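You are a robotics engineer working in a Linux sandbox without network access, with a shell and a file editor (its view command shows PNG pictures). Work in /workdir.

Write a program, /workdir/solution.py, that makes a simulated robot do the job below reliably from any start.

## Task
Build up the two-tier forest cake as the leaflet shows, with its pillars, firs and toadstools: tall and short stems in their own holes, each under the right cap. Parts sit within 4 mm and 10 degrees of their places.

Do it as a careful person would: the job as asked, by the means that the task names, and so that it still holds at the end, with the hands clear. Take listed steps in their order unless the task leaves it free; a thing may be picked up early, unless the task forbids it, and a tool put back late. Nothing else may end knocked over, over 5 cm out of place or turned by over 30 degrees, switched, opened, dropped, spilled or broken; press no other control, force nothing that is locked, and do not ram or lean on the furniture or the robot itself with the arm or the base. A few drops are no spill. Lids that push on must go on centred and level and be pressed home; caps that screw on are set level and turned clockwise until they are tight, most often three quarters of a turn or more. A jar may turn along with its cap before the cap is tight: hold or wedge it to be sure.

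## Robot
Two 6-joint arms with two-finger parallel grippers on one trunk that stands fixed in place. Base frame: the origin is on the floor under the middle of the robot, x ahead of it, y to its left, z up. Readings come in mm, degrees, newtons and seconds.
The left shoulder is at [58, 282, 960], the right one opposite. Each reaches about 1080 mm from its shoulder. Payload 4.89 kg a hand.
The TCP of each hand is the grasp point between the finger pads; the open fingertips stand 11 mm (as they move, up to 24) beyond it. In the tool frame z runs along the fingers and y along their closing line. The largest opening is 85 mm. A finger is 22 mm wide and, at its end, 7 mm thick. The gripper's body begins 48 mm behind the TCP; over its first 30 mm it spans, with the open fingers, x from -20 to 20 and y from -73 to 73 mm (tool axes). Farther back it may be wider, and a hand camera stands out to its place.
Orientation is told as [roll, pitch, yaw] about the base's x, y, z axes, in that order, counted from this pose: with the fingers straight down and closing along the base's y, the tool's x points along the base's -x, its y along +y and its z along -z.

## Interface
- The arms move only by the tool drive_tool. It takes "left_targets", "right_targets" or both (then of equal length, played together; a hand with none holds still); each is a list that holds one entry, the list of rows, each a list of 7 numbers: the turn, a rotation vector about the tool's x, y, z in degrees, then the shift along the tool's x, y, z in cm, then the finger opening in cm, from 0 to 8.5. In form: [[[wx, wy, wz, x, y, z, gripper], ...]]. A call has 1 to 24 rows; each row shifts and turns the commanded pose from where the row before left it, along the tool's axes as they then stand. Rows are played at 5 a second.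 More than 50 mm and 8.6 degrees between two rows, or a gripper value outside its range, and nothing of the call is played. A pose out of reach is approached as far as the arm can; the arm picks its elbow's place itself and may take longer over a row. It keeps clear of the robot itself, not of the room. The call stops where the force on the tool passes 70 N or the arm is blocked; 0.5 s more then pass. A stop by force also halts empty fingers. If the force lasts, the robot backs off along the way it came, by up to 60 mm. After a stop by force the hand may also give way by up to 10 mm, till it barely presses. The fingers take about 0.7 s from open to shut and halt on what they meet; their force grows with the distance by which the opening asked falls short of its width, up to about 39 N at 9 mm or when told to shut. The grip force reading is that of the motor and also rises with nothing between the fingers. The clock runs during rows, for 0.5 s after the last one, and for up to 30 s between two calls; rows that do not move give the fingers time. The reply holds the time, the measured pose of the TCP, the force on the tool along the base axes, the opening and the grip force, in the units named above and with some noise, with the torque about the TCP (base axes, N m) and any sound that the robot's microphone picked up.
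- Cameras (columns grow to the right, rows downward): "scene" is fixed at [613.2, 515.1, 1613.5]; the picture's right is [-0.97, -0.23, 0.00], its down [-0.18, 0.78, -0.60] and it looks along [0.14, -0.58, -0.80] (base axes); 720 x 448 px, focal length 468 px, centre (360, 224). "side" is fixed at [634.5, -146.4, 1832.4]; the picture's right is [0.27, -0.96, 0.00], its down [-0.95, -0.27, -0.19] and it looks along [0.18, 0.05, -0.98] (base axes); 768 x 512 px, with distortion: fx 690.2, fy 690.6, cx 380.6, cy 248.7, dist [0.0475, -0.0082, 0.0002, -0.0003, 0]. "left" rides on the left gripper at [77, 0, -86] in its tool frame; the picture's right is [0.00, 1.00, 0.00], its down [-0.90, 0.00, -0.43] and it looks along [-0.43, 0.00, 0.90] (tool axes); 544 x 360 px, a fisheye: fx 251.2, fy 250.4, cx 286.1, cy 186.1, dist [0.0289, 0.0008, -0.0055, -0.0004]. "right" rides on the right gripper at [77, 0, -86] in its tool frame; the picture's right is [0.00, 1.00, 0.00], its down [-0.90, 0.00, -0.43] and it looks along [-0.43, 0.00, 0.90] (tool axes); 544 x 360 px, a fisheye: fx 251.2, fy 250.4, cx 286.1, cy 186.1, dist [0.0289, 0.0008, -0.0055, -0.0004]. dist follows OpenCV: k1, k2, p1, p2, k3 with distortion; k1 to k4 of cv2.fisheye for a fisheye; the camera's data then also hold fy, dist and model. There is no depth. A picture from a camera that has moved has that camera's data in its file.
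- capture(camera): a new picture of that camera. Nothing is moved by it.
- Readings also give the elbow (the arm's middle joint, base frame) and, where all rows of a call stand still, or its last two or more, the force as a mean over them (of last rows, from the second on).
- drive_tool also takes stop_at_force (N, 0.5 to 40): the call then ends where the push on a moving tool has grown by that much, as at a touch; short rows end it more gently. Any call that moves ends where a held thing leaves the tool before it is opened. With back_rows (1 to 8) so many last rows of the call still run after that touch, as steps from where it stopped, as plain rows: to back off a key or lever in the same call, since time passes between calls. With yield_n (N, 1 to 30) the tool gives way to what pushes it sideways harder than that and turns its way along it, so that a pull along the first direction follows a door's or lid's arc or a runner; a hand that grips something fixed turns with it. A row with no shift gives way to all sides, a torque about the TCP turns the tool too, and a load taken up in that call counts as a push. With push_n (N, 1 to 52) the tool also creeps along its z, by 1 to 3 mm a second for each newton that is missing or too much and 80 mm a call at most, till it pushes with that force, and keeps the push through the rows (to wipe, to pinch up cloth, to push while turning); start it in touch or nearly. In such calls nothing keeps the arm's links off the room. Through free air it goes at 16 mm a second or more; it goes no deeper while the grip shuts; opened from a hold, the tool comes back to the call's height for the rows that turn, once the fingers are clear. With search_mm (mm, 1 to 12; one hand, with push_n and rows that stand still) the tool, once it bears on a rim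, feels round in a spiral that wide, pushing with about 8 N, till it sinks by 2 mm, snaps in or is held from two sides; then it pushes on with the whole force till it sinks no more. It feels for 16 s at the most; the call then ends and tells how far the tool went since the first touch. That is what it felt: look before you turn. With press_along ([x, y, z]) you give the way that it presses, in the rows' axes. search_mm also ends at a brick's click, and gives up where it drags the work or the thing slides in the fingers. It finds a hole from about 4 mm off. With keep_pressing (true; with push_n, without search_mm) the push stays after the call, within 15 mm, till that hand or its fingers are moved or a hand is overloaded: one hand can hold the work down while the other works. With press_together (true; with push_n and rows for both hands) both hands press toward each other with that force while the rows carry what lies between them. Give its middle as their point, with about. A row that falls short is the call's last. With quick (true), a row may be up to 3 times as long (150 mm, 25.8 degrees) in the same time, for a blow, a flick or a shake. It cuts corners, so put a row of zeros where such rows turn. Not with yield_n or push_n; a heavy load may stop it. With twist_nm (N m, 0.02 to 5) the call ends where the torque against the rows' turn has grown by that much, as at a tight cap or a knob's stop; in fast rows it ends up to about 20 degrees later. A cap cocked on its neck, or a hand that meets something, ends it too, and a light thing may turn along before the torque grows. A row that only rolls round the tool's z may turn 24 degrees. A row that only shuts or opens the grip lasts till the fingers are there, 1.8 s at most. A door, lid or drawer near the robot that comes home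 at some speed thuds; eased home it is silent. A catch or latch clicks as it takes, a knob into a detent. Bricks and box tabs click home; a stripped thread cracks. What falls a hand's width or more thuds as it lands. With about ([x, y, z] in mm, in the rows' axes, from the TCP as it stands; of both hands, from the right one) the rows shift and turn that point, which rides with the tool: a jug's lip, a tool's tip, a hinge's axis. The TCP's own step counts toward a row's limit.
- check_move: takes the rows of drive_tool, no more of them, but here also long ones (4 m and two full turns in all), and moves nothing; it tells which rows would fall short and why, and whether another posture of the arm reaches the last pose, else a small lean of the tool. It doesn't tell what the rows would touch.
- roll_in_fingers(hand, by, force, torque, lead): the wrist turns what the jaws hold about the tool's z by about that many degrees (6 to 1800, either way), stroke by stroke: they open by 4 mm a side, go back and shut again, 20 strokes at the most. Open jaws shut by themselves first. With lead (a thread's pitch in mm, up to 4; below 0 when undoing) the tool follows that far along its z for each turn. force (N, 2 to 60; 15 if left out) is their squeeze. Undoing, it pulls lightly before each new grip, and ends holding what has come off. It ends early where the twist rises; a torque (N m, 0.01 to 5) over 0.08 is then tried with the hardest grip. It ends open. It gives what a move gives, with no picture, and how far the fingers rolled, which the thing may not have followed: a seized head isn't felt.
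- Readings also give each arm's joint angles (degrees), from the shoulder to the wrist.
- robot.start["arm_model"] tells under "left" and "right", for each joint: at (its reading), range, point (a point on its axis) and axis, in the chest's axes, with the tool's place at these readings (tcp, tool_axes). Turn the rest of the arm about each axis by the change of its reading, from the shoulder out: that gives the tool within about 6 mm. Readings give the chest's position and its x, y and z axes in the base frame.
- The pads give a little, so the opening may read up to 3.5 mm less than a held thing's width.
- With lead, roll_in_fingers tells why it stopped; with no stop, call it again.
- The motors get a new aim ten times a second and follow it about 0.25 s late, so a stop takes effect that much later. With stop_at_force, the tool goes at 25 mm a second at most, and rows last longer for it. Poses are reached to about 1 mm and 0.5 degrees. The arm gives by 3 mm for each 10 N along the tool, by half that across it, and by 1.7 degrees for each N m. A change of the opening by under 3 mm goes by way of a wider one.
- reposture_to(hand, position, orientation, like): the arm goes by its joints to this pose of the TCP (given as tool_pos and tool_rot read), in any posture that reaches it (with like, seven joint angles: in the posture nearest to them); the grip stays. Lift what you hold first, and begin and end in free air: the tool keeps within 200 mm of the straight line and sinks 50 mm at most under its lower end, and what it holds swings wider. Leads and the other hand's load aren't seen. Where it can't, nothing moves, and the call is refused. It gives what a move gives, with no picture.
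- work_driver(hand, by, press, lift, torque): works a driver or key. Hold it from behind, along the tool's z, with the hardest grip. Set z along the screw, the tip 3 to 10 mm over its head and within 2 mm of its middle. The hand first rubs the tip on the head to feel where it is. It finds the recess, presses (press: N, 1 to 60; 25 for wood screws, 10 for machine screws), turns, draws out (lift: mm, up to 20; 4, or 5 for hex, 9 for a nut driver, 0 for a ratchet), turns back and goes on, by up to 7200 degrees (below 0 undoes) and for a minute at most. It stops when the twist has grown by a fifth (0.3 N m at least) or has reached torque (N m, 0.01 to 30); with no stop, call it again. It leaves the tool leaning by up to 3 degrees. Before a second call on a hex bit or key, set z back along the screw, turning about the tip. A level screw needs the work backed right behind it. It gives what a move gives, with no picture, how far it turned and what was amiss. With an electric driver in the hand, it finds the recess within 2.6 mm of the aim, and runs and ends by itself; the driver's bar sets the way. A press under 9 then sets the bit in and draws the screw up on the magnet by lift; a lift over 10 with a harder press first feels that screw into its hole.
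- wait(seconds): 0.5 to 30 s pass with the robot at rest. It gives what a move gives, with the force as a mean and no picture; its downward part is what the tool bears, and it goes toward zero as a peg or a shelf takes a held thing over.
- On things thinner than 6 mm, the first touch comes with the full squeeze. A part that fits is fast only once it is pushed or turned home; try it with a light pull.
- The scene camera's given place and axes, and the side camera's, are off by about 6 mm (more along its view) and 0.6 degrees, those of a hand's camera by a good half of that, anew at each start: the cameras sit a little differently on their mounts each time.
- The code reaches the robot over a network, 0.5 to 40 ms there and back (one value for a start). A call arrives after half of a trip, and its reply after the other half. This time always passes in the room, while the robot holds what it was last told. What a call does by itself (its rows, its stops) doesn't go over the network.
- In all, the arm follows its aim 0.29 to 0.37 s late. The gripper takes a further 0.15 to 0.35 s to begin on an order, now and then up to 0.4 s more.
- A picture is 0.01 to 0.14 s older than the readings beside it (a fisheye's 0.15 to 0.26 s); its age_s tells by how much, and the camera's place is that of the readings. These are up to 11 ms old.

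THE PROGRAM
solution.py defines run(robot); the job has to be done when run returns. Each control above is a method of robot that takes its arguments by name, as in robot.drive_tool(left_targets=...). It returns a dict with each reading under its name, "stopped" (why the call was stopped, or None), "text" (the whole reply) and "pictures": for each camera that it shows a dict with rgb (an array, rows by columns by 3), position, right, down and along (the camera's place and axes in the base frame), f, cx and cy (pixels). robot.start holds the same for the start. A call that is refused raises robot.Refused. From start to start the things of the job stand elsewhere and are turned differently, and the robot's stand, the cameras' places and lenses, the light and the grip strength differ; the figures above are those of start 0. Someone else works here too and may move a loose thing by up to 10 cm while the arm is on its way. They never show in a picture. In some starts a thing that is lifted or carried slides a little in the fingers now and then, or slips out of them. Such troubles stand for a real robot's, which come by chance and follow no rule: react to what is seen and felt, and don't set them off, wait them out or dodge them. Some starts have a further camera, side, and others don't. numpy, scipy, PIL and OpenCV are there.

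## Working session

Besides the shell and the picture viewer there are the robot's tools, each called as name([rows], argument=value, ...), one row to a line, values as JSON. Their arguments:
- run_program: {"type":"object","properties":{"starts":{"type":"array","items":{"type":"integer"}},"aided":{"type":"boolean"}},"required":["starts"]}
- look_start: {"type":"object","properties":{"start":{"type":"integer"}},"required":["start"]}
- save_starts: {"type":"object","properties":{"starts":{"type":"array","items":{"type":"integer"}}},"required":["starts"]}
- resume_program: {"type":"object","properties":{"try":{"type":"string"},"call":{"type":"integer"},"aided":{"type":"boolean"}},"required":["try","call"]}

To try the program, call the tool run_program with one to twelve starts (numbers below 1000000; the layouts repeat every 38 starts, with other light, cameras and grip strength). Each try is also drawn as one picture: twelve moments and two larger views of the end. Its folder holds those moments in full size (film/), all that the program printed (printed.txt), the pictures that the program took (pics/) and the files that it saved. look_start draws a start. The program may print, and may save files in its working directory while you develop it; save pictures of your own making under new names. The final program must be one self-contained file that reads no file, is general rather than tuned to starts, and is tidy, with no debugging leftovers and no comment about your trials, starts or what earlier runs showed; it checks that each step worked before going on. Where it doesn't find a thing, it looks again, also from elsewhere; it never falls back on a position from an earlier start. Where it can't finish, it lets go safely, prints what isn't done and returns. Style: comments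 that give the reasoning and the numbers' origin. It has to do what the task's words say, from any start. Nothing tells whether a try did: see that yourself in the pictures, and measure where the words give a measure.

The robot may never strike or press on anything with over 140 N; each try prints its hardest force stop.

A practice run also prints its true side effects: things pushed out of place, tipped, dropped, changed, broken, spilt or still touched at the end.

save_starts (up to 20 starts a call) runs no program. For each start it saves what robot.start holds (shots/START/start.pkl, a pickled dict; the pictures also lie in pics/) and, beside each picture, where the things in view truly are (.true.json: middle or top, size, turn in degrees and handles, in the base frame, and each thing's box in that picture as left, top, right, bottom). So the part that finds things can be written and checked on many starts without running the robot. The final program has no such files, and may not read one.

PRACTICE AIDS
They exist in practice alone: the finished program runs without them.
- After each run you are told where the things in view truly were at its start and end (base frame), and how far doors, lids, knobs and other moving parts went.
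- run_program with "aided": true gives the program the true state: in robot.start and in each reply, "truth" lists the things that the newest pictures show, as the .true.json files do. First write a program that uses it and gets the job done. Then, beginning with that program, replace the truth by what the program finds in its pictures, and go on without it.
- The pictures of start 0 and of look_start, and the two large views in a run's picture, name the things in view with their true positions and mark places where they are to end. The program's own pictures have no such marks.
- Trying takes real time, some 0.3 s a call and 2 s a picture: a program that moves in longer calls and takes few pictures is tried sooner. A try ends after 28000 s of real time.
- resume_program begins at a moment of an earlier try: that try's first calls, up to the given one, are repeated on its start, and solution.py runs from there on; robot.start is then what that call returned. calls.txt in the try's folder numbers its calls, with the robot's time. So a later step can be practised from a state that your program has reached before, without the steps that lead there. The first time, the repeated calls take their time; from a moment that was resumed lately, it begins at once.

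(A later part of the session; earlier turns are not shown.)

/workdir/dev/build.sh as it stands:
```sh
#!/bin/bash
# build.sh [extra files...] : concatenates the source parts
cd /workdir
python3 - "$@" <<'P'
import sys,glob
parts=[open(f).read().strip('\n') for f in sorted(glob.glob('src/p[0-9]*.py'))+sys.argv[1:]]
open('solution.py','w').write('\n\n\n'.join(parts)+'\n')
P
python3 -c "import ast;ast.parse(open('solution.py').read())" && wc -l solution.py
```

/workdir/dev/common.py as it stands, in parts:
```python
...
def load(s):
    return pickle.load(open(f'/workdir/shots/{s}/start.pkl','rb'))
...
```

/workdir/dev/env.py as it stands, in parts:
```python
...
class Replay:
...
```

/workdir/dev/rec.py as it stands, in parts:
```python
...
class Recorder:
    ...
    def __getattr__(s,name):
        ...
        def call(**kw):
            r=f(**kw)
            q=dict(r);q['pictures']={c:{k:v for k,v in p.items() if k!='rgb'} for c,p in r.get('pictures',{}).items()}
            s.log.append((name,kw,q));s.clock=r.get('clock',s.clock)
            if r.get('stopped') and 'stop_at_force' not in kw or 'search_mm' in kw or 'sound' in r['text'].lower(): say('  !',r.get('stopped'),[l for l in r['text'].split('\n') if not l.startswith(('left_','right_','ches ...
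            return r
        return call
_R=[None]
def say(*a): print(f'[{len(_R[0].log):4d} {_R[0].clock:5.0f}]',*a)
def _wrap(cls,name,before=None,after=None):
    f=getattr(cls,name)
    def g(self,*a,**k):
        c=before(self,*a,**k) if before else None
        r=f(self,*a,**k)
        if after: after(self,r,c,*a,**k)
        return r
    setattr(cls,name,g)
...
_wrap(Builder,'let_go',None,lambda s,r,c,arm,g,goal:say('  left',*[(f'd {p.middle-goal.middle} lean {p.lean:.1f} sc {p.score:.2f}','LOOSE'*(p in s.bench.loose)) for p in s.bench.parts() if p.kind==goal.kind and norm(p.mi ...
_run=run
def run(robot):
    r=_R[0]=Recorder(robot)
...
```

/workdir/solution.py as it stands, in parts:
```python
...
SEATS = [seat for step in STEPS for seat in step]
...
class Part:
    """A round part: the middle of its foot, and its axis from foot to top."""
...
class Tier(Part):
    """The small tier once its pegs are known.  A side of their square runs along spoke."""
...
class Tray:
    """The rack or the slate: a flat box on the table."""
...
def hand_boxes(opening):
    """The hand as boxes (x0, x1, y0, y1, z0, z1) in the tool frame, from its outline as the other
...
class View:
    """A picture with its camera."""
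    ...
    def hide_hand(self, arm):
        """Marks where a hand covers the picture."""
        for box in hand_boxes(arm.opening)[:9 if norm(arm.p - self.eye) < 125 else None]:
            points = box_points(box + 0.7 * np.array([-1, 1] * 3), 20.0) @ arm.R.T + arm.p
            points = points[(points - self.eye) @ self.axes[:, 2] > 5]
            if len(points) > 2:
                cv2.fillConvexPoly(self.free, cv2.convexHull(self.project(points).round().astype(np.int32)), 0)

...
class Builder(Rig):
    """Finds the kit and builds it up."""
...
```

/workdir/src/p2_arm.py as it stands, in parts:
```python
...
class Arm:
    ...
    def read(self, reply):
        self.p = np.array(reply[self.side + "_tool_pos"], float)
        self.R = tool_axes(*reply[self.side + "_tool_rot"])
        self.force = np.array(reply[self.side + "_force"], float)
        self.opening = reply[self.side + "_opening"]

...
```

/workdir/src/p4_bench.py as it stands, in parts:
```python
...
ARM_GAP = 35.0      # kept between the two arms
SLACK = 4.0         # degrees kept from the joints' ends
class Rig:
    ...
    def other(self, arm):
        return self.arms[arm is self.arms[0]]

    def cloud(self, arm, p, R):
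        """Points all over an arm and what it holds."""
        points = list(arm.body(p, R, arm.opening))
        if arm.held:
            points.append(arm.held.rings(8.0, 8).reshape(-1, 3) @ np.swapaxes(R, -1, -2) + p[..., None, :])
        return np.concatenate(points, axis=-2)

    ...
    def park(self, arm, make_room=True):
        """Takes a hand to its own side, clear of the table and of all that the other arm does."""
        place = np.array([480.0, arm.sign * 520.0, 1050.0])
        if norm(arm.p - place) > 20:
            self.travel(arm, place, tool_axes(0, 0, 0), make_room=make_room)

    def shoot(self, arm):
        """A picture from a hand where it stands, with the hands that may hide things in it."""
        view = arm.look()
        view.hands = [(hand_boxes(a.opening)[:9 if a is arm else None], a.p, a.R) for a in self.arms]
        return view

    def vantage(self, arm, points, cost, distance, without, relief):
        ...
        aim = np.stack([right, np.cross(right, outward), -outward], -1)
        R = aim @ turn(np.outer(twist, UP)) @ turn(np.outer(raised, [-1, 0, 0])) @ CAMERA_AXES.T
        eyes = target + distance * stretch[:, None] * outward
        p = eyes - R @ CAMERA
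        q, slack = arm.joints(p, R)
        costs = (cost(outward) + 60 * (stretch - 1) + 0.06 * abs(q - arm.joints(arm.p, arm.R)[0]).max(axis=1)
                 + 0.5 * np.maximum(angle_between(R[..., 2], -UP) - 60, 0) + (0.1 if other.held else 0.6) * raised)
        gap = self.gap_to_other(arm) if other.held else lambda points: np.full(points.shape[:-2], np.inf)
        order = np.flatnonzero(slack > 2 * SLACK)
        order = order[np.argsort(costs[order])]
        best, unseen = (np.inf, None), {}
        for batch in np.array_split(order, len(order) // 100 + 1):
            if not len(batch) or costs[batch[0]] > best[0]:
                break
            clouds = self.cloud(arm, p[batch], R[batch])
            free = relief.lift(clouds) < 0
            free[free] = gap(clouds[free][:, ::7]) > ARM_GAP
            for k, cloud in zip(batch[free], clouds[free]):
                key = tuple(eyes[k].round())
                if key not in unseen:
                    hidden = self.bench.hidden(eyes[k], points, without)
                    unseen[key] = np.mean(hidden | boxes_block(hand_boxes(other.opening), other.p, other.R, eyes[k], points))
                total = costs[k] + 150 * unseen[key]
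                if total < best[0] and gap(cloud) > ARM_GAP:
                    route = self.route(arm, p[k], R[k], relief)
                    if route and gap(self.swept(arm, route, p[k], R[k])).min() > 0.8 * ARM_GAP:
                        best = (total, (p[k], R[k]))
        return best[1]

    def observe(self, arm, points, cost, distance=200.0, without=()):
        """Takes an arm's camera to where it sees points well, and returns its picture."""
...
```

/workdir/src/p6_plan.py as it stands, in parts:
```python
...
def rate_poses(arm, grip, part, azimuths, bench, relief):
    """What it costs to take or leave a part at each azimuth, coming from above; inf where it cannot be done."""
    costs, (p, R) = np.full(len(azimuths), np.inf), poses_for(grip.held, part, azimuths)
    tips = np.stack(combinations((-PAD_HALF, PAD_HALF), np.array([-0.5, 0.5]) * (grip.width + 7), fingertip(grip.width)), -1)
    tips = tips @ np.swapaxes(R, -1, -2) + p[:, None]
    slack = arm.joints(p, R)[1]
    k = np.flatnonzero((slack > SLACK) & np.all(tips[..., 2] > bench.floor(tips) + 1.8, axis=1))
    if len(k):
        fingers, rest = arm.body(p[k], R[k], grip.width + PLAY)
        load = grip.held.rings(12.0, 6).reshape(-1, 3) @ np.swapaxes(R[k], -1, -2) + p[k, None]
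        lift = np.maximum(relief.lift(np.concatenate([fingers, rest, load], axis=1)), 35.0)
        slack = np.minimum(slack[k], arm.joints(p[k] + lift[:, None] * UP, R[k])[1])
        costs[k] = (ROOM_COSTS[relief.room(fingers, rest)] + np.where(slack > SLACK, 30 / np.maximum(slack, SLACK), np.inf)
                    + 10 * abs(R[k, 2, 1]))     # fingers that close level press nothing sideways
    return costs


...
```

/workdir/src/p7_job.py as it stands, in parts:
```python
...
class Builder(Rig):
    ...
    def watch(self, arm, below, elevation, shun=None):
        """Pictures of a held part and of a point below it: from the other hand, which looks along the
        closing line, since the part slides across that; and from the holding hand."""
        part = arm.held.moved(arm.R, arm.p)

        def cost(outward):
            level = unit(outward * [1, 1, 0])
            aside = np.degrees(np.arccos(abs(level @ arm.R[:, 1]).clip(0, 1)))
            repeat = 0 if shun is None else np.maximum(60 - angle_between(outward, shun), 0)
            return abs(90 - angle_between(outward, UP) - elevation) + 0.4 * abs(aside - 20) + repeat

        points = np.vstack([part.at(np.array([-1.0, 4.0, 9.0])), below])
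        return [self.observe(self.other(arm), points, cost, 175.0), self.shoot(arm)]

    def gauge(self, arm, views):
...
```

```bash
cd /workdir; python3 - <<'E'
s=open('src/p4_bench.py').read()
s=s.replace('''        order = np.flatnonzero(slack > 2 * SLACK)
''','''        least = min(0.8 * ARM_GAP, gap(self.cloud(arm, arm.p, arm.R)) - 8)      # on the way there
        order = np.flatnonzero(slack > 2 * SLACK)
''').replace("p[k], R[k])).min() > 0.8 * ARM_GAP:","p[k], R[k])).min() > least:")
open('src/p4_bench.py','w').write(s)
s=open('src/p6_plan.py').read()
s=s.replace('''                    + 10 * abs(R[k, 2, 1]))     # fingers that close level press nothing sideways
''','''                    + 10 * abs(R[k, 2, 1])      # fingers that close level press nothing sideways
                    + 0.03 * np.maximum(-arm.sign * (p[k] - 200 * R[k, :, 2])[:, 1], 0))    # leaves the other arm its side
''')
open('src/p6_plan.py','w').write(s)
s=open('src/p7_job.py').read()
s=s.replace('''        return [self.observe(self.other(arm), points, cost, 175.0), self.shoot(arm)]
''','''        try:
            view = self.observe(self.other(arm), points, cost, 175.0)
        except Trouble:     # from where it rests, the other hand has more ways to come
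            self.park(self.other(arm), make_room=False)
            view = self.observe(self.other(arm), points, cost, 175.0)
        return [view, self.shoot(arm)]
''')
open('src/p7_job.py','w').write(s)
E
for d in 008_start2 008_start22 008_start30 009_start19 009_start6; do echo $d; timeout 200 python3 dev/smoke.py $d 2>&1 | grep -v '^ *[~^]' | awk '/observer/{printf "(%s %s %s) ",$3,$5,$7;next} /^(pillar|short|tall|brown|yellow|red|fir|tier)/{printf "%s:%s%s",substr($1,1,2),substr($2,1,1),$3;next} /^(Trouble|Stuck|[A-Za-z]*Error|[0-9])/{print}' ; done
```

```text
008_start2
pi:l-30(175 35 22) pi:l-30(175 35 23) pi:l-20(175 35 30) pi:l-20(175 45 15) sh:l-10(219 35 8) sh:l0(175 35 60) sh:l-20@32(176 35 15) ta:l-10(219 35 22) ta:r-20(219 25 15) br:r-10@8(272 15 60) ye:r-10@8(219 15 45) br:r0@8(219 15 45) re:r0@8(175 15 30) ye:r0(219 25 53) fi:l-10(271 45 30) fi:l10@61(219 45 15) fi:l-20(977 -7 15) (271 25 30) fi:r20@46(219 45 15) ti:r-10(218 -14 15) (219 15 19) re:r-10@8(175 15 30) 494 1928 132
008_start22
pi:r-30(176 35 45) pi:l-30(176 35 23) pi:l-30(175 35 30) pi:l-30(175 35 7) sh:l-10(220 35 15) sh:l0(175 35 60) sh:r0(219 15 23) ta:l-20(219 35 23) ta:r20(175 35 15) br:r-10@8(219 35 15) ye:r0@8(175 15 45) br:r0@8(219 25 52) re:r0@8(175 15 23) ye:r0@8(219 15 45) fi:l20@46(272 45 22) fi:l-30@46(219 45 23) fi:r60(220 35 30) fi:r30@46(219 45 15) ti:r-10(218 -14 15) (219 0 22) re:r10@8(175 15 37) 504 2160 130
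008_start30
pi:r-40(219 35 15) pi:l-50(176 35 23) pi:l-40(175 35 15) pi:l-30(175 35 15) sh:l-10(219 35 23) sh:l-20@32(176 35 23) sh:r0(219 15 23) ta:l-20(219 35 15) ta:r-20(219 35 23) br:r10@8(272 15 45) ye:r0@8(175 15 38) br:r0(175 35 52) re:r-10@8(175 15 23) ye:r0@8(219 15 23) fi:l30@46(271 35 30) fi:l-20@46(219 45 23) fi:r-30@61(219 35 8) fi:r20@46(219 35 23) ti:r-20(218 -14 15) (271 0 18) re:r20@8(175 15 53) 496 2036 130
009_start19
pi:l-20(176 45 15) pi:r-30(176 35 30) pi:l-20(176 25 23) pi:r-30(176 35 23) sh:r-10(272 35 15) sh:l20(175 35 15) sh:r-60@32(176 35 53) ta:l-20(175 25 15) ta:r-20(176 35 45) br:r-10@8(271 35 23) ye:r0@8(271 15 30) br:r0@8(271 15 30) re:r0(219 15 30) ye:r0@8(219 15 45) fi:l-60@61(219 35 15) fi:l-30@46(219 35 15) fi:r-50@61(272 35 75) fi:r-10@61(175 35 8) ti:r-10(218 -14 17) (219 0 16) re:r10@8(175 15 30) 496 2065 130
009_start6
pi:r-20(176 35 38) pi:r-30(176 45 23) pi:r-30(220 35 30) pi:l-30(176 35 15) sh:r-20(219 25 15) sh:l-60@32(176 35 30) sh:r0(219 15 30) ta:l-20(176 35 15) ta:r0(220 35 22) br:r20@8(219 15 30) ye:r0@8(219 25 52) br:r0@8(175 25 30) re:r0@8(175 25 53) ye:r0(219 15 45) fi:l20@46(271 35 53) fi:l-30@46(219 45 8) fi:r-20@46(271 25 23) fi:r-20(219 45 30) ti:r-10(218 -14 15) (219 0 28) re:r0@8(175 15 23) 514 2266 130
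```

```bash
cd /workdir; dev/build.sh dev/rec.py
```

```text
1757 solution.py
```

run_program(starts=[2,22,6], aided=true)

```text
start 2: the program ran to its end; ended at 1221 s after 937 calls; force stops 0; side effects: none; picture: runs/010_start2/film.png
truly, at the start (base frame, mm): forest cake middle [807.0, -75.0, 780.0], turned -94.0 degrees; cake pillar middle [898.0, 280.0, 801.0], turned -90.0 degrees; cake pillar middle [898.0, 230.0, 801.0], turned -90.0 degrees; cake pillar middle [898.0, 180.0, 801.0], turned -90.0 degrees; cake pillar middle [898.0, 130.0, 801.0], turned -90.0 degrees; small cake tier middle [877.0, -361.0, 791.0], turned -170.0 degrees; tall toadstool stem middle [798.0, 230.0, 788.0], turned -90.0 degrees; red toadstool cap middle [733.0, -312.0, 758.0], turned -86.0 degrees; short toadstool stem middle [767.0, 356.0, 761.0], turned 164.0 degrees; yellow toadstool cap middle [669.0, -381.0, 759.0], turned -86.0 degrees; short toadstool stem middle [705.0, 134.0, 761.0], turned -27.0 degrees; brown toadstool cap middle [741.0, -440.0, 758.0], turned -86.0 degrees; tall toadstool stem middle [798.0, 130.0, 788.0], turned -90.0 degrees; yellow toadstool cap middle [673.0, -445.0, 759.0], turned -86.0 degrees; short toadstool stem middle [714.0, 188.0, 761.0], turned -41.0 degrees; brown toadstool cap middle [665.0, -317.0, 758.0], turned -86.0 degrees
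truly, at the end (base frame, mm): forest cake middle [806.0, -76.0, 780.0], turned -94.0 degrees; cake pillar middle [866.0, -52.0, 815.0], turned -97.0 degrees; cake pillar middle [809.0, -48.0, 815.0], turned -119.0 degrees; cake pillar middle [805.0, -104.0, 815.0], turned 172.0 degrees; cake pillar middle [862.0, -108.0, 815.0], turned -180.0 degrees; small cake tier middle [877.0, -361.0, 791.0], turned -170.0 degrees; tall toadstool stem middle [778.0, 0.0, 841.0], turned -94.0 degrees; red toadstool cap middle [733.0, -312.0, 758.0], turned -86.0 degrees; short toadstool stem middle [713.0, 13.0, 765.0], turned 66.0 degrees; yellow toadstool cap middle [733.0, -42.0, 854.0], turned -23.0 degrees; short toadstool stem middle [733.0, -41.0, 830.0], turned -25.0 degrees; brown toadstool cap middle [729.0, -100.0, 853.0], turned -66.0 degrees; tall toadstool stem middle [767.0, -147.0, 841.0], turned -74.0 degrees; yellow toadstool cap middle [673.0, -445.0, 759.0], turned -86.0 degrees; short toadstool stem middle [729.0, -100.0, 830.0], turned -116.0 degrees; brown toadstool cap middle [713.0, 13.0, 788.0], turned 99.0 degrees

start 22: the program ran to its end; ended at 1056 s after 805 calls; force stops 0; side effects: fc fir is still touched; picture: runs/010_start22/film.png
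truly, at the start (base frame, mm): forest cake middle [813.0, -135.0, 780.0], turned -90.0 degrees; cake pillar middle [963.0, 222.0, 801.0], turned -100.0 degrees; cake pillar middle [954.0, 173.0, 801.0], turned -100.0 degrees; cake pillar middle [946.0, 123.0, 801.0], turned -100.0 degrees; cake pillar middle [938.0, 74.0, 801.0], turned -100.0 degrees; small cake tier middle [909.0, -433.0, 791.0], turned 88.0 degrees; tall toadstool stem middle [856.0, 190.0, 788.0], turned -100.0 degrees; red toadstool cap middle [743.0, -362.0, 758.0], turned -69.0 degrees; short toadstool stem middle [738.0, 310.0, 761.0], turned 180.0 degrees; yellow toadstool cap middle [703.0, -446.0, 759.0], turned -69.0 degrees; short toadstool stem middle [790.0, 99.0, 777.0], turned -100.0 degrees; brown toadstool cap middle [789.0, -481.0, 758.0], turned -69.0 degrees; tall toadstool stem middle [815.0, 61.0, 772.0], turned -128.0 degrees; yellow toadstool cap middle [743.0, -525.0, 759.0], turned -134.0 degrees; short toadstool stem middle [798.0, 149.0, 777.0], turned -100.0 degrees; brown toadstool cap middle [659.0, -400.0, 758.0], turned 169.0 degrees
truly, at the end (base frame, mm): forest cake middle [813.0, -135.0, 780.0], turned -90.0 degrees; cake pillar middle [870.0, -107.0, 815.0], turned -163.0 degrees; cake pillar middle [814.0, -163.0, 815.0], turned -152.0 degrees; cake pillar middle [814.0, -107.0, 815.0], turned -135.0 degrees; cake pillar middle [871.0, -163.0, 815.0], turned -85.0 degrees; small cake tier middle [909.0, -433.0, 791.0], turned 88.0 degrees; tall toadstool stem middle [780.0, -61.0, 841.0], turned -131.0 degrees; red toadstool cap middle [781.0, -61.0, 876.0], turned -25.0 degrees; short toadstool stem middle [738.0, -165.0, 830.0], turned 130.0 degrees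; yellow toadstool cap middle [781.0, -210.0, 877.0], turned -23.0 degrees; short toadstool stem middle [739.0, -105.0, 830.0], turned -71.0 degrees; brown toadstool cap middle [716.0, -54.0, 788.0], turned -61.0 degrees; tall toadstool stem middle [781.0, -210.0, 841.0], turned -128.0 degrees; yellow toadstool cap middle [739.0, -105.0, 854.0], turned -58.0 degrees; short toadstool stem middle [715.0, -53.0, 765.0], turned -117.0 degrees; brown toadstool cap middle [738.0, -165.0, 853.0], turned -168.0 degrees

start 6: the program ran to its end; ended at 473 s after 345 calls; force stops 0; side effects: fc stem is still touched; picture: runs/010_start6/film.png
truly, at the start (base frame, mm): forest cake middle [796.0, -198.0, 780.0], turned -87.0 degrees; cake pillar middle [898.0, 180.0, 801.0], turned -90.0 degrees; cake pillar middle [898.0, 130.0, 801.0], turned -90.0 degrees; cake pillar middle [898.0, 80.0, 801.0], turned -90.0 degrees; cake pillar middle [898.0, 30.0, 801.0], turned -90.0 degrees; small cake tier middle [958.0, -470.0, 791.0], turned -96.0 degrees; tall toadstool stem middle [798.0, 130.0, 788.0], turned -90.0 degrees; red toadstool cap middle [736.0, -414.0, 758.0], turned -72.0 degrees; short toadstool stem middle [781.0, 235.0, 747.0], turned -1.0 degrees; yellow toadstool cap middle [691.0, -496.0, 759.0], turned -72.0 degrees; short toadstool stem middle [748.0, 30.0, 777.0], turned -90.0 degrees; brown toadstool cap middle [775.0, -536.0, 758.0], turned -72.0 degrees; tall toadstool stem middle [807.0, -8.0, 772.0], turned -136.0 degrees; yellow toadstool cap middle [711.0, -557.0, 759.0], turned -72.0 degrees; short toadstool stem middle [748.0, 80.0, 777.0], turned -90.0 degrees; brown toadstool cap middle [671.0, -435.0, 758.0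], turned -72.0 degrees
truly, at the end (base frame, mm): forest cake middle [794.0, -199.0, 780.0], turned -87.0 degrees; cake pillar middle [795.0, -172.0, 815.0], turned -142.0 degrees; cake pillar middle [851.0, -168.0, 815.0], turned -173.0 degrees; cake pillar middle [798.0, -227.0, 815.0], turned -68.0 degrees; cake pillar middle [854.0, -225.0, 815.0], turned -83.0 degrees; small cake tier middle [958.0, -470.0, 791.0], turned -96.0 degrees; tall toadstool stem middle [798.0, 129.0, 788.0], turned -90.0 degrees; red toadstool cap middle [736.0, -414.0, 758.0], turned -72.0 degrees; short toadstool stem middle [480.0, 521.0, 1018.0], turned -83.0 degrees; yellow toadstool cap middle [691.0, -496.0, 759.0], turned -72.0 degrees; short toadstool stem middle [748.0, 29.0, 777.0], turned -90.0 degrees; brown toadstool cap middle [775.0, -536.0, 758.0], turned -72.0 degrees; tall toadstool stem middle [807.0, -8.0, 772.0], turned -136.0 degrees; yellow toadstool cap middle [711.0, -557.0, 759.0], turned -72.0 degrees; short toadstool stem middle [693.0, -122.0, 765.0], turned 149.0 degrees; brown toadstool cap middle [671.0, -435.0, 758.0], turned -72.0 degrees
```

```bash
cd /workdir; for s in 2; do grep -v '^$' runs/010_start$s/printed.txt | cut -c1-200; done
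```

```text
[  61    79] stock cake [807.4 -75.4 266. ] built 0 loose 20 missing {} low []
[  61    79] PICK pillar [898.6 130.7 744.3] lean 0.9 sc 0.52 left tilt -30 foot [49.   0.  98.1] w 16.0 cost 8
[  75   106]   picked d [ 0.1 -0.8  0. ] sc 0.72 open 15.6
[  83   117]   gauge d [ 0.1 -0.1 -0.3] ang 0.4 sc 0.51 sight 1.5 eye [-104.1 -105.5  100.1]
[  90   126]   lower short 0.6 off [0.1 0.2] force [-1.   0.3  5.2]
[  96   131]   left d [-0.8  0.6  0.1] lean 0.4 sc 0.59 
[  96   131] PICK pillar [899.1 179.  744.2] lean 0.3 sc 0.55 left tilt -30 foot [49.   0.  98.1] w 16.0 cost 7
[ 109   148]   picked d [-0.3  0.2 -0.1] sc 0.68 open 16.2
[ 117   156]   gauge d [-0.6  0.9 -0.7] ang 0.7 sc 0.50 sight 1.5 eye [-105.3 -105.8  102.2]
[ 124   165]   lower short 0.8 off [ 0.  -0.1] force [-0.3  0.9  6.4]
[ 130   170]   left d [-0.7  0.3 -0.3] lean 0.8 sc 0.58 
[ 130   170] PICK pillar [899.1 278.6 744. ] lean 0.2 sc 0.58 left tilt -20 foot [ 33.5   0.  105.3] w 16.0 cost 6
[ 144   187]   picked d [-0.4  0.1  0.1] sc 0.68 open 15.8
[ 152   196]   gauge d [ 0.4  1.4 -1.3] ang 1.3 sc 0.54 sight 1.4 eye [ -38.2 -145.5  100.6]
[ 152   196]   cake d [ 0.4 -0.8 -0.1] holes 5
[ 158   202]   lower short 61.5 off [0.8 1.1] force [ 0.2  0.  -0.6]
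[ 164   206]   gauge d [ 0.6 -0.5 -0.1] ang 0.5 sc 0.55 sight 1.5 eye [ -84.5 -151.9   44.1]
[ 171   216]   lower short 1.1 off [-0.3  0.4] force [0.5 0.7 0.7]
[ 177   221]   left d [-0.3  0.2 -0.3] lean 0.0 sc 0.60 
[ 177   221] PICK pillar [899.  228.8 744.2] lean 0.2 sc 0.57 left tilt -20 foot [ 33.5   0.  105.3] w 16.0 cost 6
[ 191   238]   picked d [-0.1 -0.1 -0.2] sc 0.67 open 15.3
[ 199   246]   gauge d [ 0.9  0.6 -1.7] ang 0.8 sc 0.45 sight 1.4 eye [ -62.8 -112.5  125.1]
[ 202   250]   lower short 61.5 off [0.2 0.3] force [ 0.8 -0.7 -0.5]
[ 208   254]   gauge d [ 0.  -0.4  0.3] ang 0.3 sc 0.53 sight 1.4 eye [ -84.4 -151.1   45.2]
[ 215   281]   ! None ["left joints allow a turn about the tool's z of: [150.0, -190.0]", 'the left tool went since the first touch: [-2.7, 0.9, -0.2]']
[ 216   282]   lower short 0.5 off [-0.3 -0.6] force [ 1.8 -2.  12.8]
[ 222   288]   left d [-2.2 -0.3  0.2] lean 0.2 sc 0.60 
[ 222   288] PICK short [767.8 354.3 739.9] lean 0.6 sc 0.35 left tilt -10 foot [ 0.3  0.  41.9] w 14.0 cost 7
[ 236   305]   picked d [-0.4  0.6  0.6] sc 0.56 open 14.4
[ 244   315]   gauge d [-1.3  0.2 -0.8] ang 0.4 sc 0.46 sight 1.2 eye [ -62.6 -240.8  115.6]
[ 244   315]   cake d [-0.8  0.2  0.3] holes 7
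[ 249   320]   lower short 1.7 off [-0.1 -0.4] force [-1.1  0.9  0.6]
[ 255   325]   left d [ 1.  -1.   0.3] lean 0.5 sc 0.51 
[ 255   325] PICK short [706.1 133.1 740.1] lean 0.8 sc 0.39 left tilt 0 foot [ 0.   0.  38.3] w 14.0 cost 8
[ 269   342]   picked d [-0.1 -0.8  0.7] sc 0.56 open 15.9
[ 279   358]   gauge d [-0.6 -0.2  0.8] ang 0.6 sc 0.33 sight 0.7 eye [ 122.1 -691.1  -49.8]
[ 279   358]   cake d [-0.5  0.5  0.2] holes 6
[ 285   368]   lower short 9.9 off [0.8 0.1] force [ 0.6  0.6 -0.2]
[ 291   375]   gauge d [0.6 0.1 0.8] ang 1.6 sc 0.41 sight 0.8 eye [   0.4 -173.2   51. ]
[ 291   375]   cake d [ 0.9 -1.  -0.3] holes 5
[ 298   382]   lower short -0.8 off [-0.6  0.4] force [-0.7  0.1  5.8]
[ 304   388]   left d [-0.5  0.6  0.1] lean 0.6 sc 0.48 
[ 304   388] PICK short [714.6 187.7 740.1] lean 1.4 sc 0.35 left tilt -20 foot [ 5.1  0.  49.8] w 12.8 cost 15
[ 318   403]   picked d [-0.3 -0.6  0.5] sc 0.53 open 13.2
[ 329   421]   gauge d [ 0.2  0.2 -0.8] ang 1.0 sc 0.46 sight 1.2 eye [-129.7  -75.2  102.7]
[ 329   421]   cake d [-1.   0.2 -0.2] holes 7
[ 336   428]   lower short 1.4 off [0.  0.4] force [-0.1  0.4  1.6]
[ 342   433]   left d [-0.8  0.1  0.6] lean 1.3 sc 0.46 
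[ 342   433] PICK tall [798.7 229.6 756.1] lean 0.3 sc 0.50 left tilt -10 foot [ 6.3  0.  48.7] w 15.0 cost 5
[ 356   451]   picked d [-0.  -0.8  0.3] sc 0.60 open 16.2
[ 364   458]   gauge d [ 0.3  0.5 -1.3] ang 1.2 sc 0.50 sight 0.9 eye [-158.5  -94.3  124.3]
[ 371   466]   lower short 1.4 off [ 0.2 -0.4] force [-0.2 -0.8 -0.2]
[ 377   471]   left d [ 0.6  0.1 -0.1] lean 0.9 sc 0.44 
[ 377   471] PICK tall [798.9 129.8 756.2] lean 0.1 sc 0.54 right tilt -20 foot [12.3  0.  47.1] w 15.0 cost 8
[ 393   494]   picked d [-0.   0.2 -0.1] sc 0.62 open 16.6
[ 401   506]   gauge d [-0.  -0.2 -1.6] ang 1.0 sc 0.53 sight 0.9 eye [-141.9  135.8   91.9]
[ 407   511]   lower short 10.8 off [ 0.6 -0.4] force [ 0.3 -0.1 -1. ]
[ 413   517]   gauge d [-0.4  0.1  0.5] ang 0.6 sc 0.50 sight 1.1 eye [ 47.6 189.7  89.9]
[ 420   525]   lower short 1.3 off [-0.5  0.3] force [0.2 0.1 0.4]
[ 426   530]   left d [-0.1  0.5  0.6] lean 0.6 sc 0.49 
[ 426   530] PICK brown [ 742.3 -439.8  748.1] lean 4.7 sc 0.77 right tilt -10 foot [-4.5  0.  26.3] w 34.6 cost 12
Trouble: the brown lies otherwise than it seemed, and needs another grip
[ 432   537] PICK brown [ 741.9 -440.3  747.8] lean 3.2 sc 0.79 right tilt 10 foot [-1.5  0.  26.8] w 34.6 cost 13
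Trouble: the brown lies otherwise than it seemed, and needs another grip
[ 438   544] PICK brown [ 665.5 -317.2  747.9] lean 4.5 sc 0.78 right tilt -10 foot [ 1.5  0.  26.8] w 34.6 cost 14
Trouble: a brown is no longer where it was
[ 455   575] stock cake [806.3 -75.2 266.4] built 9 loose 10 missing {'brown': 1} low []
[ 497   636]   cake d [-0.1 -0.7 -0.2] holes 9
[ 497   636] stock cake [806.2 -75.9 266.2] built 9 loose 10 missing {'brown': 1} low []
[ 506   650] stock cake [806.3 -75.2 266.2] built 9 loose 10 missing {'brown': 1} low []
[ 549   704] stock cake [806.7 -75.7 266.1] built 9 loose 11 missing {} low []
[ 549   704] PICK brown [ 742.2 -439.7  748.1] lean 6.3 sc 0.83 right tilt -10 foot [-4.5  0.  26.3] w 34.6 cost 12
Trouble: the brown lies otherwise than it seemed, and needs another grip
[ 555   715] PICK brown [ 742.  -440.2  747.9] lean 0.1 sc 0.77 right tilt 0 foot [ 0.   0.  24.9] w 34.9 cost 12
Trouble: the brown lies otherwise than it seemed, and needs another grip
[ 561   724] PICK brown [ 742.  -439.9  747.9] lean 1.1 sc 0.80 right tilt 10 foot [-1.5  0.  26.8] w 34.6 cost 13
Trouble: a brown is no longer where it was
[ 577   746]   cake d [0. 0. 0.] holes 0
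[ 577   746] stock cake [806.7 -75.7 266.1] built 9 loose 10 missing {'brown': 1} low []
[ 619   806] stock cake [806.2 -75.9 266.1] built 9 loose 10 missing {'brown': 1} low []
[ 628   823] stock cake [806.4 -75.3 266.2] built 9 loose 10 missing {'brown': 1} low []
[ 671   880] stock cake [806.6 -75.5 266.2] built 9 loose 11 missing {} low []
[ 671   880] PICK brown [ 665.5 -315.7  747.9] lean 8.8 sc 0.82 right tilt -10 foot [-4.5  0.  26.3] w 34.6 cost 13
Trouble: the brown lies otherwise than it seemed, and needs another grip
[ 677   891] PICK brown [ 666.1 -316.7  748.1] lean 1.5 sc 0.79 right tilt 10 foot [-7.5  0.  26.3] w 34.6 cost 13
[ 691   907]   picked d [-0.3  0.1  0.2] sc 0.80 open 34.1
[ 702   926]   gauge d [ 1.2 -0.2 -0.4] ang 1.4 sc 0.74 sight 1.2 eye [ 56.3 201.3  52.3]
[ 708   932]   lower short 0.4 off [0.5 0.4] force [-1.1  0.6  7.1]
[ 714   937]   left d [-0.  -0.1  0.2] lean 4.2 sc 0.72 
[ 714   937] PICK yellow [ 670.5 -379.6  748.8] lean 9.8 sc 0.84 right tilt -10 foot [-2.5  0.  24.7] w 30.5 cost 9
Trouble: the yellow lies otherwise than it seemed, and needs another grip
[ 722   954] PICK yellow [ 674.2 -443.2  749.4] lean 10.8 sc 0.87 right tilt -10 foot [-2.5  0.  24.7] w 30.5 cost 9
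Trouble: the yellow lies otherwise than it seemed, and needs another grip
[ 728   962] PICK yellow [ 669.9 -379.9  748.1] lean 4.3 sc 0.81 right tilt 0 foot [-6.   0.  26.9] w 30.5 cost 11
[ 742   979]   picked d [-0.1  0.  -0.2] sc 0.83 open 30.8
[ 750   987]   gauge d [-0.5 -0.1 -0.6] ang 0.5 sc 0.68 sight 1.3 eye [187.1 182.4  66.6]
[ 755   992]   lower short -0.6 off [0.2 0.5] force [-2.1  0.2  6. ]
[ 761   998]   left d [ 0.4  0.1 -1. ] lean 9.8 sc 0.72 LOOSE
[ 761   998] PICK yellow [735.4 -39.4 842.7] lean 9.8 sc 0.72 right tilt 0 foot [ 0.   0.  18.8] w 30.8 cost 5
[ 777  1020]   picked d [ 0.2 -0.1 -0.1] sc 0.81 open 31.1
[ 785  1030]   gauge d [-0.2 -0.1  0. ] ang 0.9 sc 0.74 sight 1.2 eye [108.8 178.3  55.5]
[ 792  1037]   lower short -2.2 off [0.5 0.4] force [-0.2 -0.4  6.3]
[ 798  1042]   left d [-1.2 -1.1 -0.2] lean 7.0 sc 0.76 LOOSE
[ 798  1042] PICK yellow [733.8 -40.4 843.6] lean 7.0 sc 0.76 right tilt 0 foot [ 0.   0.  18.8] w 30.8 cost 5
[ 812  1059]   picked d [ 0.5  0.5 -0.6] sc 0.71 open 30.0
[ 820  1066]   gauge d [ 0.6 -0.  -1. ] ang 6.4 sc 0.73 sight 1.1 eye [ 42.7 148.   75.3]
[ 828  1073]   gauge d [-0.3  0.1  0.1] ang 1.1 sc 0.75 sight 1.2 eye [101.2 165.4  91.4]
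[ 835  1080]   lower short -1.4 off [ 0.7 -0.4] force [0.1 0.  4.4]
[ 841  1085]   left d [-0.9 -1.2 -0.1] lean 4.4 sc 0.73 
[ 841  1085] PICK brown [ 742.1 -440.   748. ] lean 1.2 sc 0.79 right tilt 0 foot [ 6.   0.  26.5] w 34.6 cost 11
[ 852  1099]   picked d [-0.   0.2 -0.1] sc 0.80 open 34.1
[ 860  1108]   gauge d [ 1.2  0.5 -0.3] ang 0.9 sc 0.66 sight 1.2 eye [108.  177.5  53.5]
[ 867  1115]   lower short -0.9 off [0.1 0.6] force [-0.9 -0.2  6. ]
Trouble: the brown is not seen where it was put
[ 884  1134] stock cake [806.6 -75.8 266.3] built 9 loose 9 missing {'short': 1, 'brown': 1} low []
[ 926  1194] stock cake [806.1 -75.9 266.1] built 9 loose 10 missing {'brown': 1} low [('short', 0.27), ('short', 0.24)]
[ 935  1208]   cake d [ 0.8 -0.   0. ] holes 6
[ 935  1208] stock cake [806.9 -76.  266.1] built 9 loose 11 missing {} low [('short', 0.27), ('short', 0.24)]
Stopped: no grip has room for a short
Not done: ['short', 'short', 'brown', 'red', 'yellow', 'fir', 'fir', 'fir', 'fir', 'tier', 'red']
calls 937 pics 220 cpu 75
```

```bash
cd /workdir; grep -v '^$' runs/010_start6/printed.txt | cut -c1-200 | tail -32; echo ======; grep -v '^$' runs/010_start22/printed.txt | cut -c1-200 | tail -40
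```

```text
[ 174   239]   lower short 63.7 off [-0.2  0.1] force [-0.1  0.8  0.8]
[ 180   243]   gauge d [ 0.9 -0.1 -1. ] ang 0.3 sc 0.48 sight 1.3 eye [ 47.3 172.3 122.3]
[ 187   271]   ! None ["right joints allow a turn about the tool's z of: [120.0, -220.0]", 'the right tool went since the first touch: [-4.9, -0.8, -0.4]']
[ 188   271]   lower short 1.3 off [-2.1 -1.2] force [ 8.2 -3.2 15.6]
[ 194   277]   left d [-2.1 -1.   0.3] lean 2.9 sc 0.56 
[ 194   277] PICK pillar [897.6 178.5 744. ] lean 0.2 sc 0.61 left tilt -30 foot [49.   0.  98.1] w 16.0 cost 9
[ 207   294]   picked d [0.3 0.9 0.4] sc 0.67 open 15.7
[ 217   309]   gauge d [-0.6 -0.3  0.5] ang 0.4 sc 0.49 sight 1.4 eye [-139.1   -0.8  101.8]
[ 217   309]   cake d [-1.3 -3.2 -0.4] holes 10
[ 224   318]   lower short 0.6 off [-0.5 -0.9] force [-1.  0.  5.]
[ 230   323]   left d [-1.1 -0.8  0.5] lean 0.2 sc 0.57 
[ 230   323] PICK short [747.5  80.1 756.1] lean 0.3 sc 0.45 right tilt -20 foot [12.6  0.  40.8] w 14.0 cost 8
[ 247   348]   picked d [ 0.1 -0.9  0.8] sc 0.59 open 15.7
[ 257   363]   gauge d [-0.1 -0.2 -1.6] ang 0.7 sc 0.57 sight 1.0 eye [ 48.4 192.1  88.3]
[ 261   366]   lower short 11.4 off [-0.2  1. ] force [ 0.2 -0.4 -0.3]
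[ 267   374]   gauge d [ 0.2 -0.5 -0. ] ang 0.6 sc 0.57 sight 1.2 eye [-155.2  156.8  156.2]
[ 274   381]   lower short 2.2 off [-0.2  0.1] force [-0.1  0.3  0.7]
[ 280   386]   left d [ 0.9 -0.6  0.4] lean 0.9 sc 0.66 
[ 280   386] PICK short [779.9 213.5 750.5] lean 93.5 sc 0.40 left tilt -60 foot [20.6  0.  37. ] w 12.8 cost 25
[ 292   401]   ! stopped in row 1 (left hand): the held thing left the tool; the commanded pose is now the measured one ["left joints allow a turn about the tool's z of: [250.0, -90.0]", 'stopped in r
Trouble: the short has slipped out of the fingers
[ 302   415]   cake d [0. 0. 0.] holes 0
[ 302   415] stock cake [ 794.2 -199.6  272.4] built 5 loose 15 missing {} low []
[ 302   415] PICK short [777.3 204.8 750.4] lean 95.0 sc 0.44 left tilt -60 foot [20.6  0.  37. ] w 12.8 cost 27
[ 316   434]   picked d [ 0.1 -0.  -0. ] sc 0.57 open 12.9
[ 326   451]   gauge d [-1.2 -0.5 -6.2] ang 8.4 sc 0.24 sight 1.4 eye [ -99.6 -106.4   96.1]
[ 333   456]   gauge d [ 4.8 -0.1  0. ] ang 7.6 sc 0.27 sight 1.2 eye [-117.8  -73.1  103.2]
[ 333   456]   cake d [ 0.6 -0.8 -0.4] holes 2
Trouble: the short cannot be made out in the fingers
Stopped: holding
Not done: ['short', 'short', 'tall', 'tall', 'brown', 'yellow', 'brown', 'red', 'yellow', 'fir', 'fir', 'fir', 'fir', 'tier', 'red']
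calls 345 pics 69 cpu 26
======
[ 595   765]   left d [-0.1 -0.2 -0.7] lean 2.6 sc 0.66 
[ 595   765] PICK yellow [ 702.3 -444.7  748.8] lean 1.6 sc 0.87 right tilt 0 foot [-4.   0.  24.9] w 30.5 cost 9
Trouble: the yellow lies otherwise than it seemed, and needs another grip
[ 601   772] PICK yellow [ 701.8 -445.1  748.3] lean 2.2 sc 0.82 right tilt 0 foot [ 0.   0.  25.3] w 30.8 cost 10
Trouble: the yellow lies otherwise than it seemed, and needs another grip
[ 607   779] PICK yellow [ 702.1 -445.3  748.2] lean 2.2 sc 0.84 right tilt 0 foot [-6.   0.  26.9] w 30.5 cost 11
[ 621   796]   picked d [-0.   0.4  0.7] sc 0.87 open 31.1
[ 629   805]   gauge d [ 0.5 -0.3  0.9] ang 0.3 sc 0.72 sight 1.3 eye [ -1.1 215.5  58.5]
[ 636   812]   lower short -0.2 off [0.3 0.7] force [-0.3 -0.9  5.1]
[ 642   817]   left d [-0.3 -0.4 -0.7] lean 6.0 sc 0.71 
[ 642   817] PICK fir [841.3 314.3 739.4] lean 0.7 sc 0.55 left tilt -20 foot [15.8  0.  56.2] w 24.3 cost 9
Trouble: a fir is no longer where it was
[ 659   848]   cake d [0. 0. 0.] holes 0
[ 659   848] stock cake [ 812.3 -134.9  269.8] built 14 loose 6 missing {} low []
[ 659   848] PICK fir [906.2 181.6 755.8] lean 1.1 sc 0.46 left tilt 20 foot [-15.8   0.   56.2] w 24.3 cost 9
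[ 663   859]   ! stopped in row 10 (left hand): the held thing left the tool; the commanded pose is now the measured one ["left joints allow a turn about the tool's z of: [290.0, -50.0]", 'stopped in 
Trouble: the left arm was held up on its way: stopped in row 10 (left hand): the held thing left the tool; the commanded pose is now the measured one
[ 663   859] PICK fir [906.2 181.6 755.8] lean 1.1 sc 0.46 left tilt 20 foot [-15.8   0.   56.2] w 24.3 cost 9
[ 677   878]   picked d [ 1.   0.4 -0.3] sc 0.56 open 25.3
[ 687   894]   gauge d [-1.8 -0.2  0.6] ang 1.0 sc 0.47 sight 1.3 eye [-184.6  -44.8  195.4]
[ 694   901]   lower short -1.5 off [1.  0.2] force [-2.2  0.7  5.5]
[ 700   906]   left d [-3.3 -2.1 -0.2] lean 1.1 sc 0.38 LOOSE
[ 700   906] PICK fir [849.1 -15.7 743.6] lean 1.1 sc 0.38 left tilt 20 foot [-15.8   0.   56.2] w 24.3 cost 10
[ 716   933]   picked d [ 4.   1.1 -0.3] sc 0.49 open 24.8
[ 725   944]   gauge d [-2.4  0.1 -0.6] ang 3.1 sc 0.41 sight 1.2 eye [-210.1  -56.9  161.3]
[ 731   950]   lower short 11.5 off [-0.7 -0.7] force [-0.1 -1.2  1.4]
[ 737   955]   gauge d [ 0.4 -0.2  0.9] ang 0.9 sc 0.43 sight 1.1 eye [-147.8   47.8  154.9]
[ 744   962]   lower short -0.9 off [ 0.1 -0.1] force [-2.3  0.6  8.1]
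[ 750   967]   left d [-0.9 -0.1 -0.4] lean 2.1 sc 0.44 
[ 750   967] PICK fir [790.  370.6 760.5] lean 100.4 sc 0.49 left tilt -60 foot [33.9  0.  41.9] w 24.3 cost 42
Trouble: the fingers shut to 28.3 mm on a fir
[ 775  1003]   cake d [0. 0. 0.] holes 0
[ 775  1003] stock cake [ 813.  -134.3  270.2] built 15 loose 5 missing {} low []
[ 775  1003] PICK fir [790.8 371.2 760.9] lean 100.9 sc 0.51 left tilt 70 foot [-43.3   0.   35.1] w 24.3 cost 45
[ 789  1023]   picked d [-0.8  0.8  0.1] sc 0.49 open 27.2
[ 801  1044]   gauge d [-2.2 -3.1 -3.6] ang 6.2 sc 0.39 sight 1.7 eye [-102.2 -102.   105.4]
Trouble: there is no room for the hand at the fir's place
Stopped: holding
Not done: ['fir', 'fir', 'fir', 'tier', 'red']
calls 805 pics 154 cpu 66
```

```bash
cd /workdir; python3 - <<'E'
s=open('dev/rec.py').read()
s=s.replace("""            s.log.append((name,kw,q));""","""            if name=='capture' and _B[0]: q['state']=_snap(_B[0])
            s.log.append((name,kw,q));""")
s=s.replace("_R=[None]\n","""_R=[None];_B=[None]
def _pt(p): return p and (p.kind,p.foot,p.axis,getattr(p,'spoke',None),p.score)
def _snap(b):
    B=b.bench
    return dict(cake=B.cake,trays={k:t.pose for k,t in B.trays.items()},loose=[_pt(p) for p in B.loose],built={SEATS.index(s):_pt(p) for s,p in B.built.items()},
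        tried=[SEATS.index(s) for s in B.tried],arms=[(a.mount,a.tint,_pt(a.held),a.grip) for a in b.arms])
""")
s=s.replace("_run=run\n","_wrap(Builder,'__init__',None,lambda s,r,c,robot:_B.__setitem__(0,s))\n_run=run\n")
s=s.replace("""say('  !',r.get('stopped'),[l for l in r['text'].split('\\n') if not l.startswith(('left_','right_','chest','clock','truth'))][:3])""",
"""say('  !',[l[:110] for l in r['text'].split('\\n') if not l.startswith(('left_','right_','chest','clock','truth','left joints','right joints'))][:3])""")
open('dev/rec.py','w').write(s)
E
cat > dev/resnap.py <<'E'
# replays a run with its own solution.py and the present recorder, to add state snapshots
import sys,os,io,contextlib
exec(open('/workdir/dev/env.py').read())
d='/workdir/runs/'+sys.argv[1];r=Replay(d);src=open(d+'/solution.py').read().split('# ---- development only')[0]+open('/workdir/dev/rec.py').read()
os.makedirs('/tmp/rs'+sys.argv[1],exist_ok=True);os.chdir('/tmp/rs'+sys.argv[1]);g={};exec(src,g)
with contextlib.redirect_stdout(io.StringIO()): g['run'](r)
print(r.k,len(r.log));assert r.k==len(r.log);os.system(f'cp log.pk {d}/log.pk')
E
cat > dev/look.py <<'E'
exec(open('/workdir/dev/data.py').read())
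def mk(t):
    if t is None: return None
    p=Part(*t[:3]) if t[3] is None else Tier(*t[1:4]);p.score=t[4];return p
class Run:
    def __init__(s,d):
        s.d='/workdir/runs/'+d;s.start=pickle.load(open(s.d+'/start.pk','rb'));s.log=pickle.load(open(s.d+'/log.pk','rb'));s.Refused=Exception
        s.caps=[k for k,(n,_,_) in enumerate(s.log,1) if n=='capture']
        fs=sorted((f for f in glob.glob(s.d+'/pics/*.png') if '/000_' not in f),key=lambda f:int(os.path.basename(f).split('_')[0]));s.files=dict(zip(s.caps,fs))
    def before(s,k,n=2): return [c for c in s.caps if c<=k][-n:]
    def rig(s,k):
        k=s.before(k,1)[0];b=Builder(s);st=s.log[k-1][2]['state'];B=b.bench
        B.cake=st['cake'];B.trays={n:Tray(n,p) for n,p in st['trays'].items()};B.loose=[mk(t) for t in st['loose']];B.built={SEATS[i]:mk(t) for i,t in st['built'].items()};B.tried={SEATS[i] for i in st['tried']};B.surveyed=True
        for a,(m,t,h,g) in zip(b.arms,st['arms']): a.mount,a.tint,a.held,a.grip=m,t,mk(h),g
        q=[q for _,_,q in s.log[:k] if 'left_tool_pos' in q][-1];[a.read(q) for a in b.arms];return b
    def view(s,k,like=None):
        b=s.rig(k);n,kw,q=s.log[k-1];i=int(kw['camera']=='right');a=b.arms[i];c=(like or b).arms[i]
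        v=View(dict(q['pictures'][a.side],rgb=cv2.imread(s.files[k])[...,::-1].copy()),c.mount,c.tint);v.hide_hand(a);v.side=a.side;v.k=k
        v.hands=[(hand_boxes(x.opening)[:9 if x is a else None],x.p,x.R) for x in b.arms];return v
    def views(s,k,n=2): return [s.view(c) for c in s.before(k,n)]
    def truth(s,k): return s.log[s.before(k,1)[0]-1][2].get('truth',[])
    def text(s,k): return [l for l in s.log[k-1][2]['text'].split('\n') if not l.startswith(('chest','truth'))]
def bright(im): return np.clip(im*(190/max(np.percentile(im,95),60)),0,255).astype(np.uint8)
E
(python3 dev/resnap.py 010_start2 & python3 dev/resnap.py 010_start22; wait; python3 dev/resnap.py 010_start6) 2>&1 | tail; grep -v '^$' runs/010_start22/printed.txt | grep -E 'lower|Troub|!' | head -24| cut -c1-150;  grep -v '^$' runs/010_start6/printed.txt | grep -E 'lower|Troub|!' | head -8| cut -c1-150
```

```text
805 805
937 937
345 345
[  91   138]   lower short 0.5 off [0.5 0.7] force [-0.5  0.8  7.6]
[ 127   187]   lower short 1.1 off [-0.1  0.3] force [-1.4  0.3  7.3]
Trouble: the left arm was held up on its way: None
Trouble: the left arm was held up on its way: None
[ 166   232]   lower short 1.5 off [-0.3 -0.4] force [ 0.6 -0.6  0.9]
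[ 202   272]   lower short 0.6 off [-0.2 -0.3] force [-0.1  0.1  6.4]
[ 238   315]   lower short 1.9 off [-0.2 -0.3] force [ 0.7 -0.2  1.1]
Trouble: the fingers shut to 0.1 mm on a short
Trouble: the short lies otherwise than it seemed, and needs another grip
[ 306   409]   lower short 0.6 off [ 1.  -0.7] force [ 4.6 -2.   4. ]
[ 344   461]   lower short 1.4 off [-0.4 -0.3] force [ 1.  -0.8  1.4]
[ 379   496]   lower short 0.7 off [0.1 0.5] force [-3.1 -1.2  7.2]
[ 418   546]   lower short 1.2 off [ 0.2 -0.2] force [0.5 0.3 1.1]
[ 455   592]   lower short 1.3 off [0.1 0.1] force [-0.2  0.1  0.1]
[ 489   631]   lower short 0.4 off [ 0.3 -0.6] force [-0.9  0.9  6.1]
Trouble: the brown lies otherwise than it seemed, and needs another grip
Trouble: a brown is no longer where it was
[ 547   708]   lower short -0.2 off [0.5 0.2] force [-1.1 -0.8  8.7]
[ 589   759]   lower short 0.0 off [-0.2  0.4] force [-1.8  0.8  5. ]
Trouble: the yellow lies otherwise than it seemed, and needs another grip
Trouble: the yellow lies otherwise than it seemed, and needs another grip
[ 636   812]   lower short -0.2 off [0.3 0.7] force [-0.3 -0.9  5.1]
Trouble: a fir is no longer where it was
[ 663   859]   ! stopped in row 10 (left hand): the held thing left the tool; the commanded pose is now the measured one ["left joints allow a turn ab
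[  91   133]   lower short 60.5 off [ 0.8 -0.3] force [-1.  -0.3 -0.2]
[ 104   146]   lower short 0.2 off [0.2 0.2] force [-0.3 -1.4  7.3]
[ 138   193]   lower short 0.6 off [ 0.8 -1. ] force [-0.4  1.5  1.2]
[ 174   239]   lower short 63.7 off [-0.2  0.1] force [-0.1  0.8  0.8]
[ 187   271]   ! None ["right joints allow a turn about the tool's z of: [120.0, -220.0]", 'the right tool went since the first touch: [-4.9, -0.8, -0
[ 188   271]   lower short 1.3 off [-2.1 -1.2] force [ 8.2 -3.2 15.6]
[ 224   318]   lower short 0.6 off [-0.5 -0.9] force [-1.  0.  5.]
[ 261   366]   lower short 11.4 off [-0.2  1. ] force [ 0.2 -0.4 -0.3]
```

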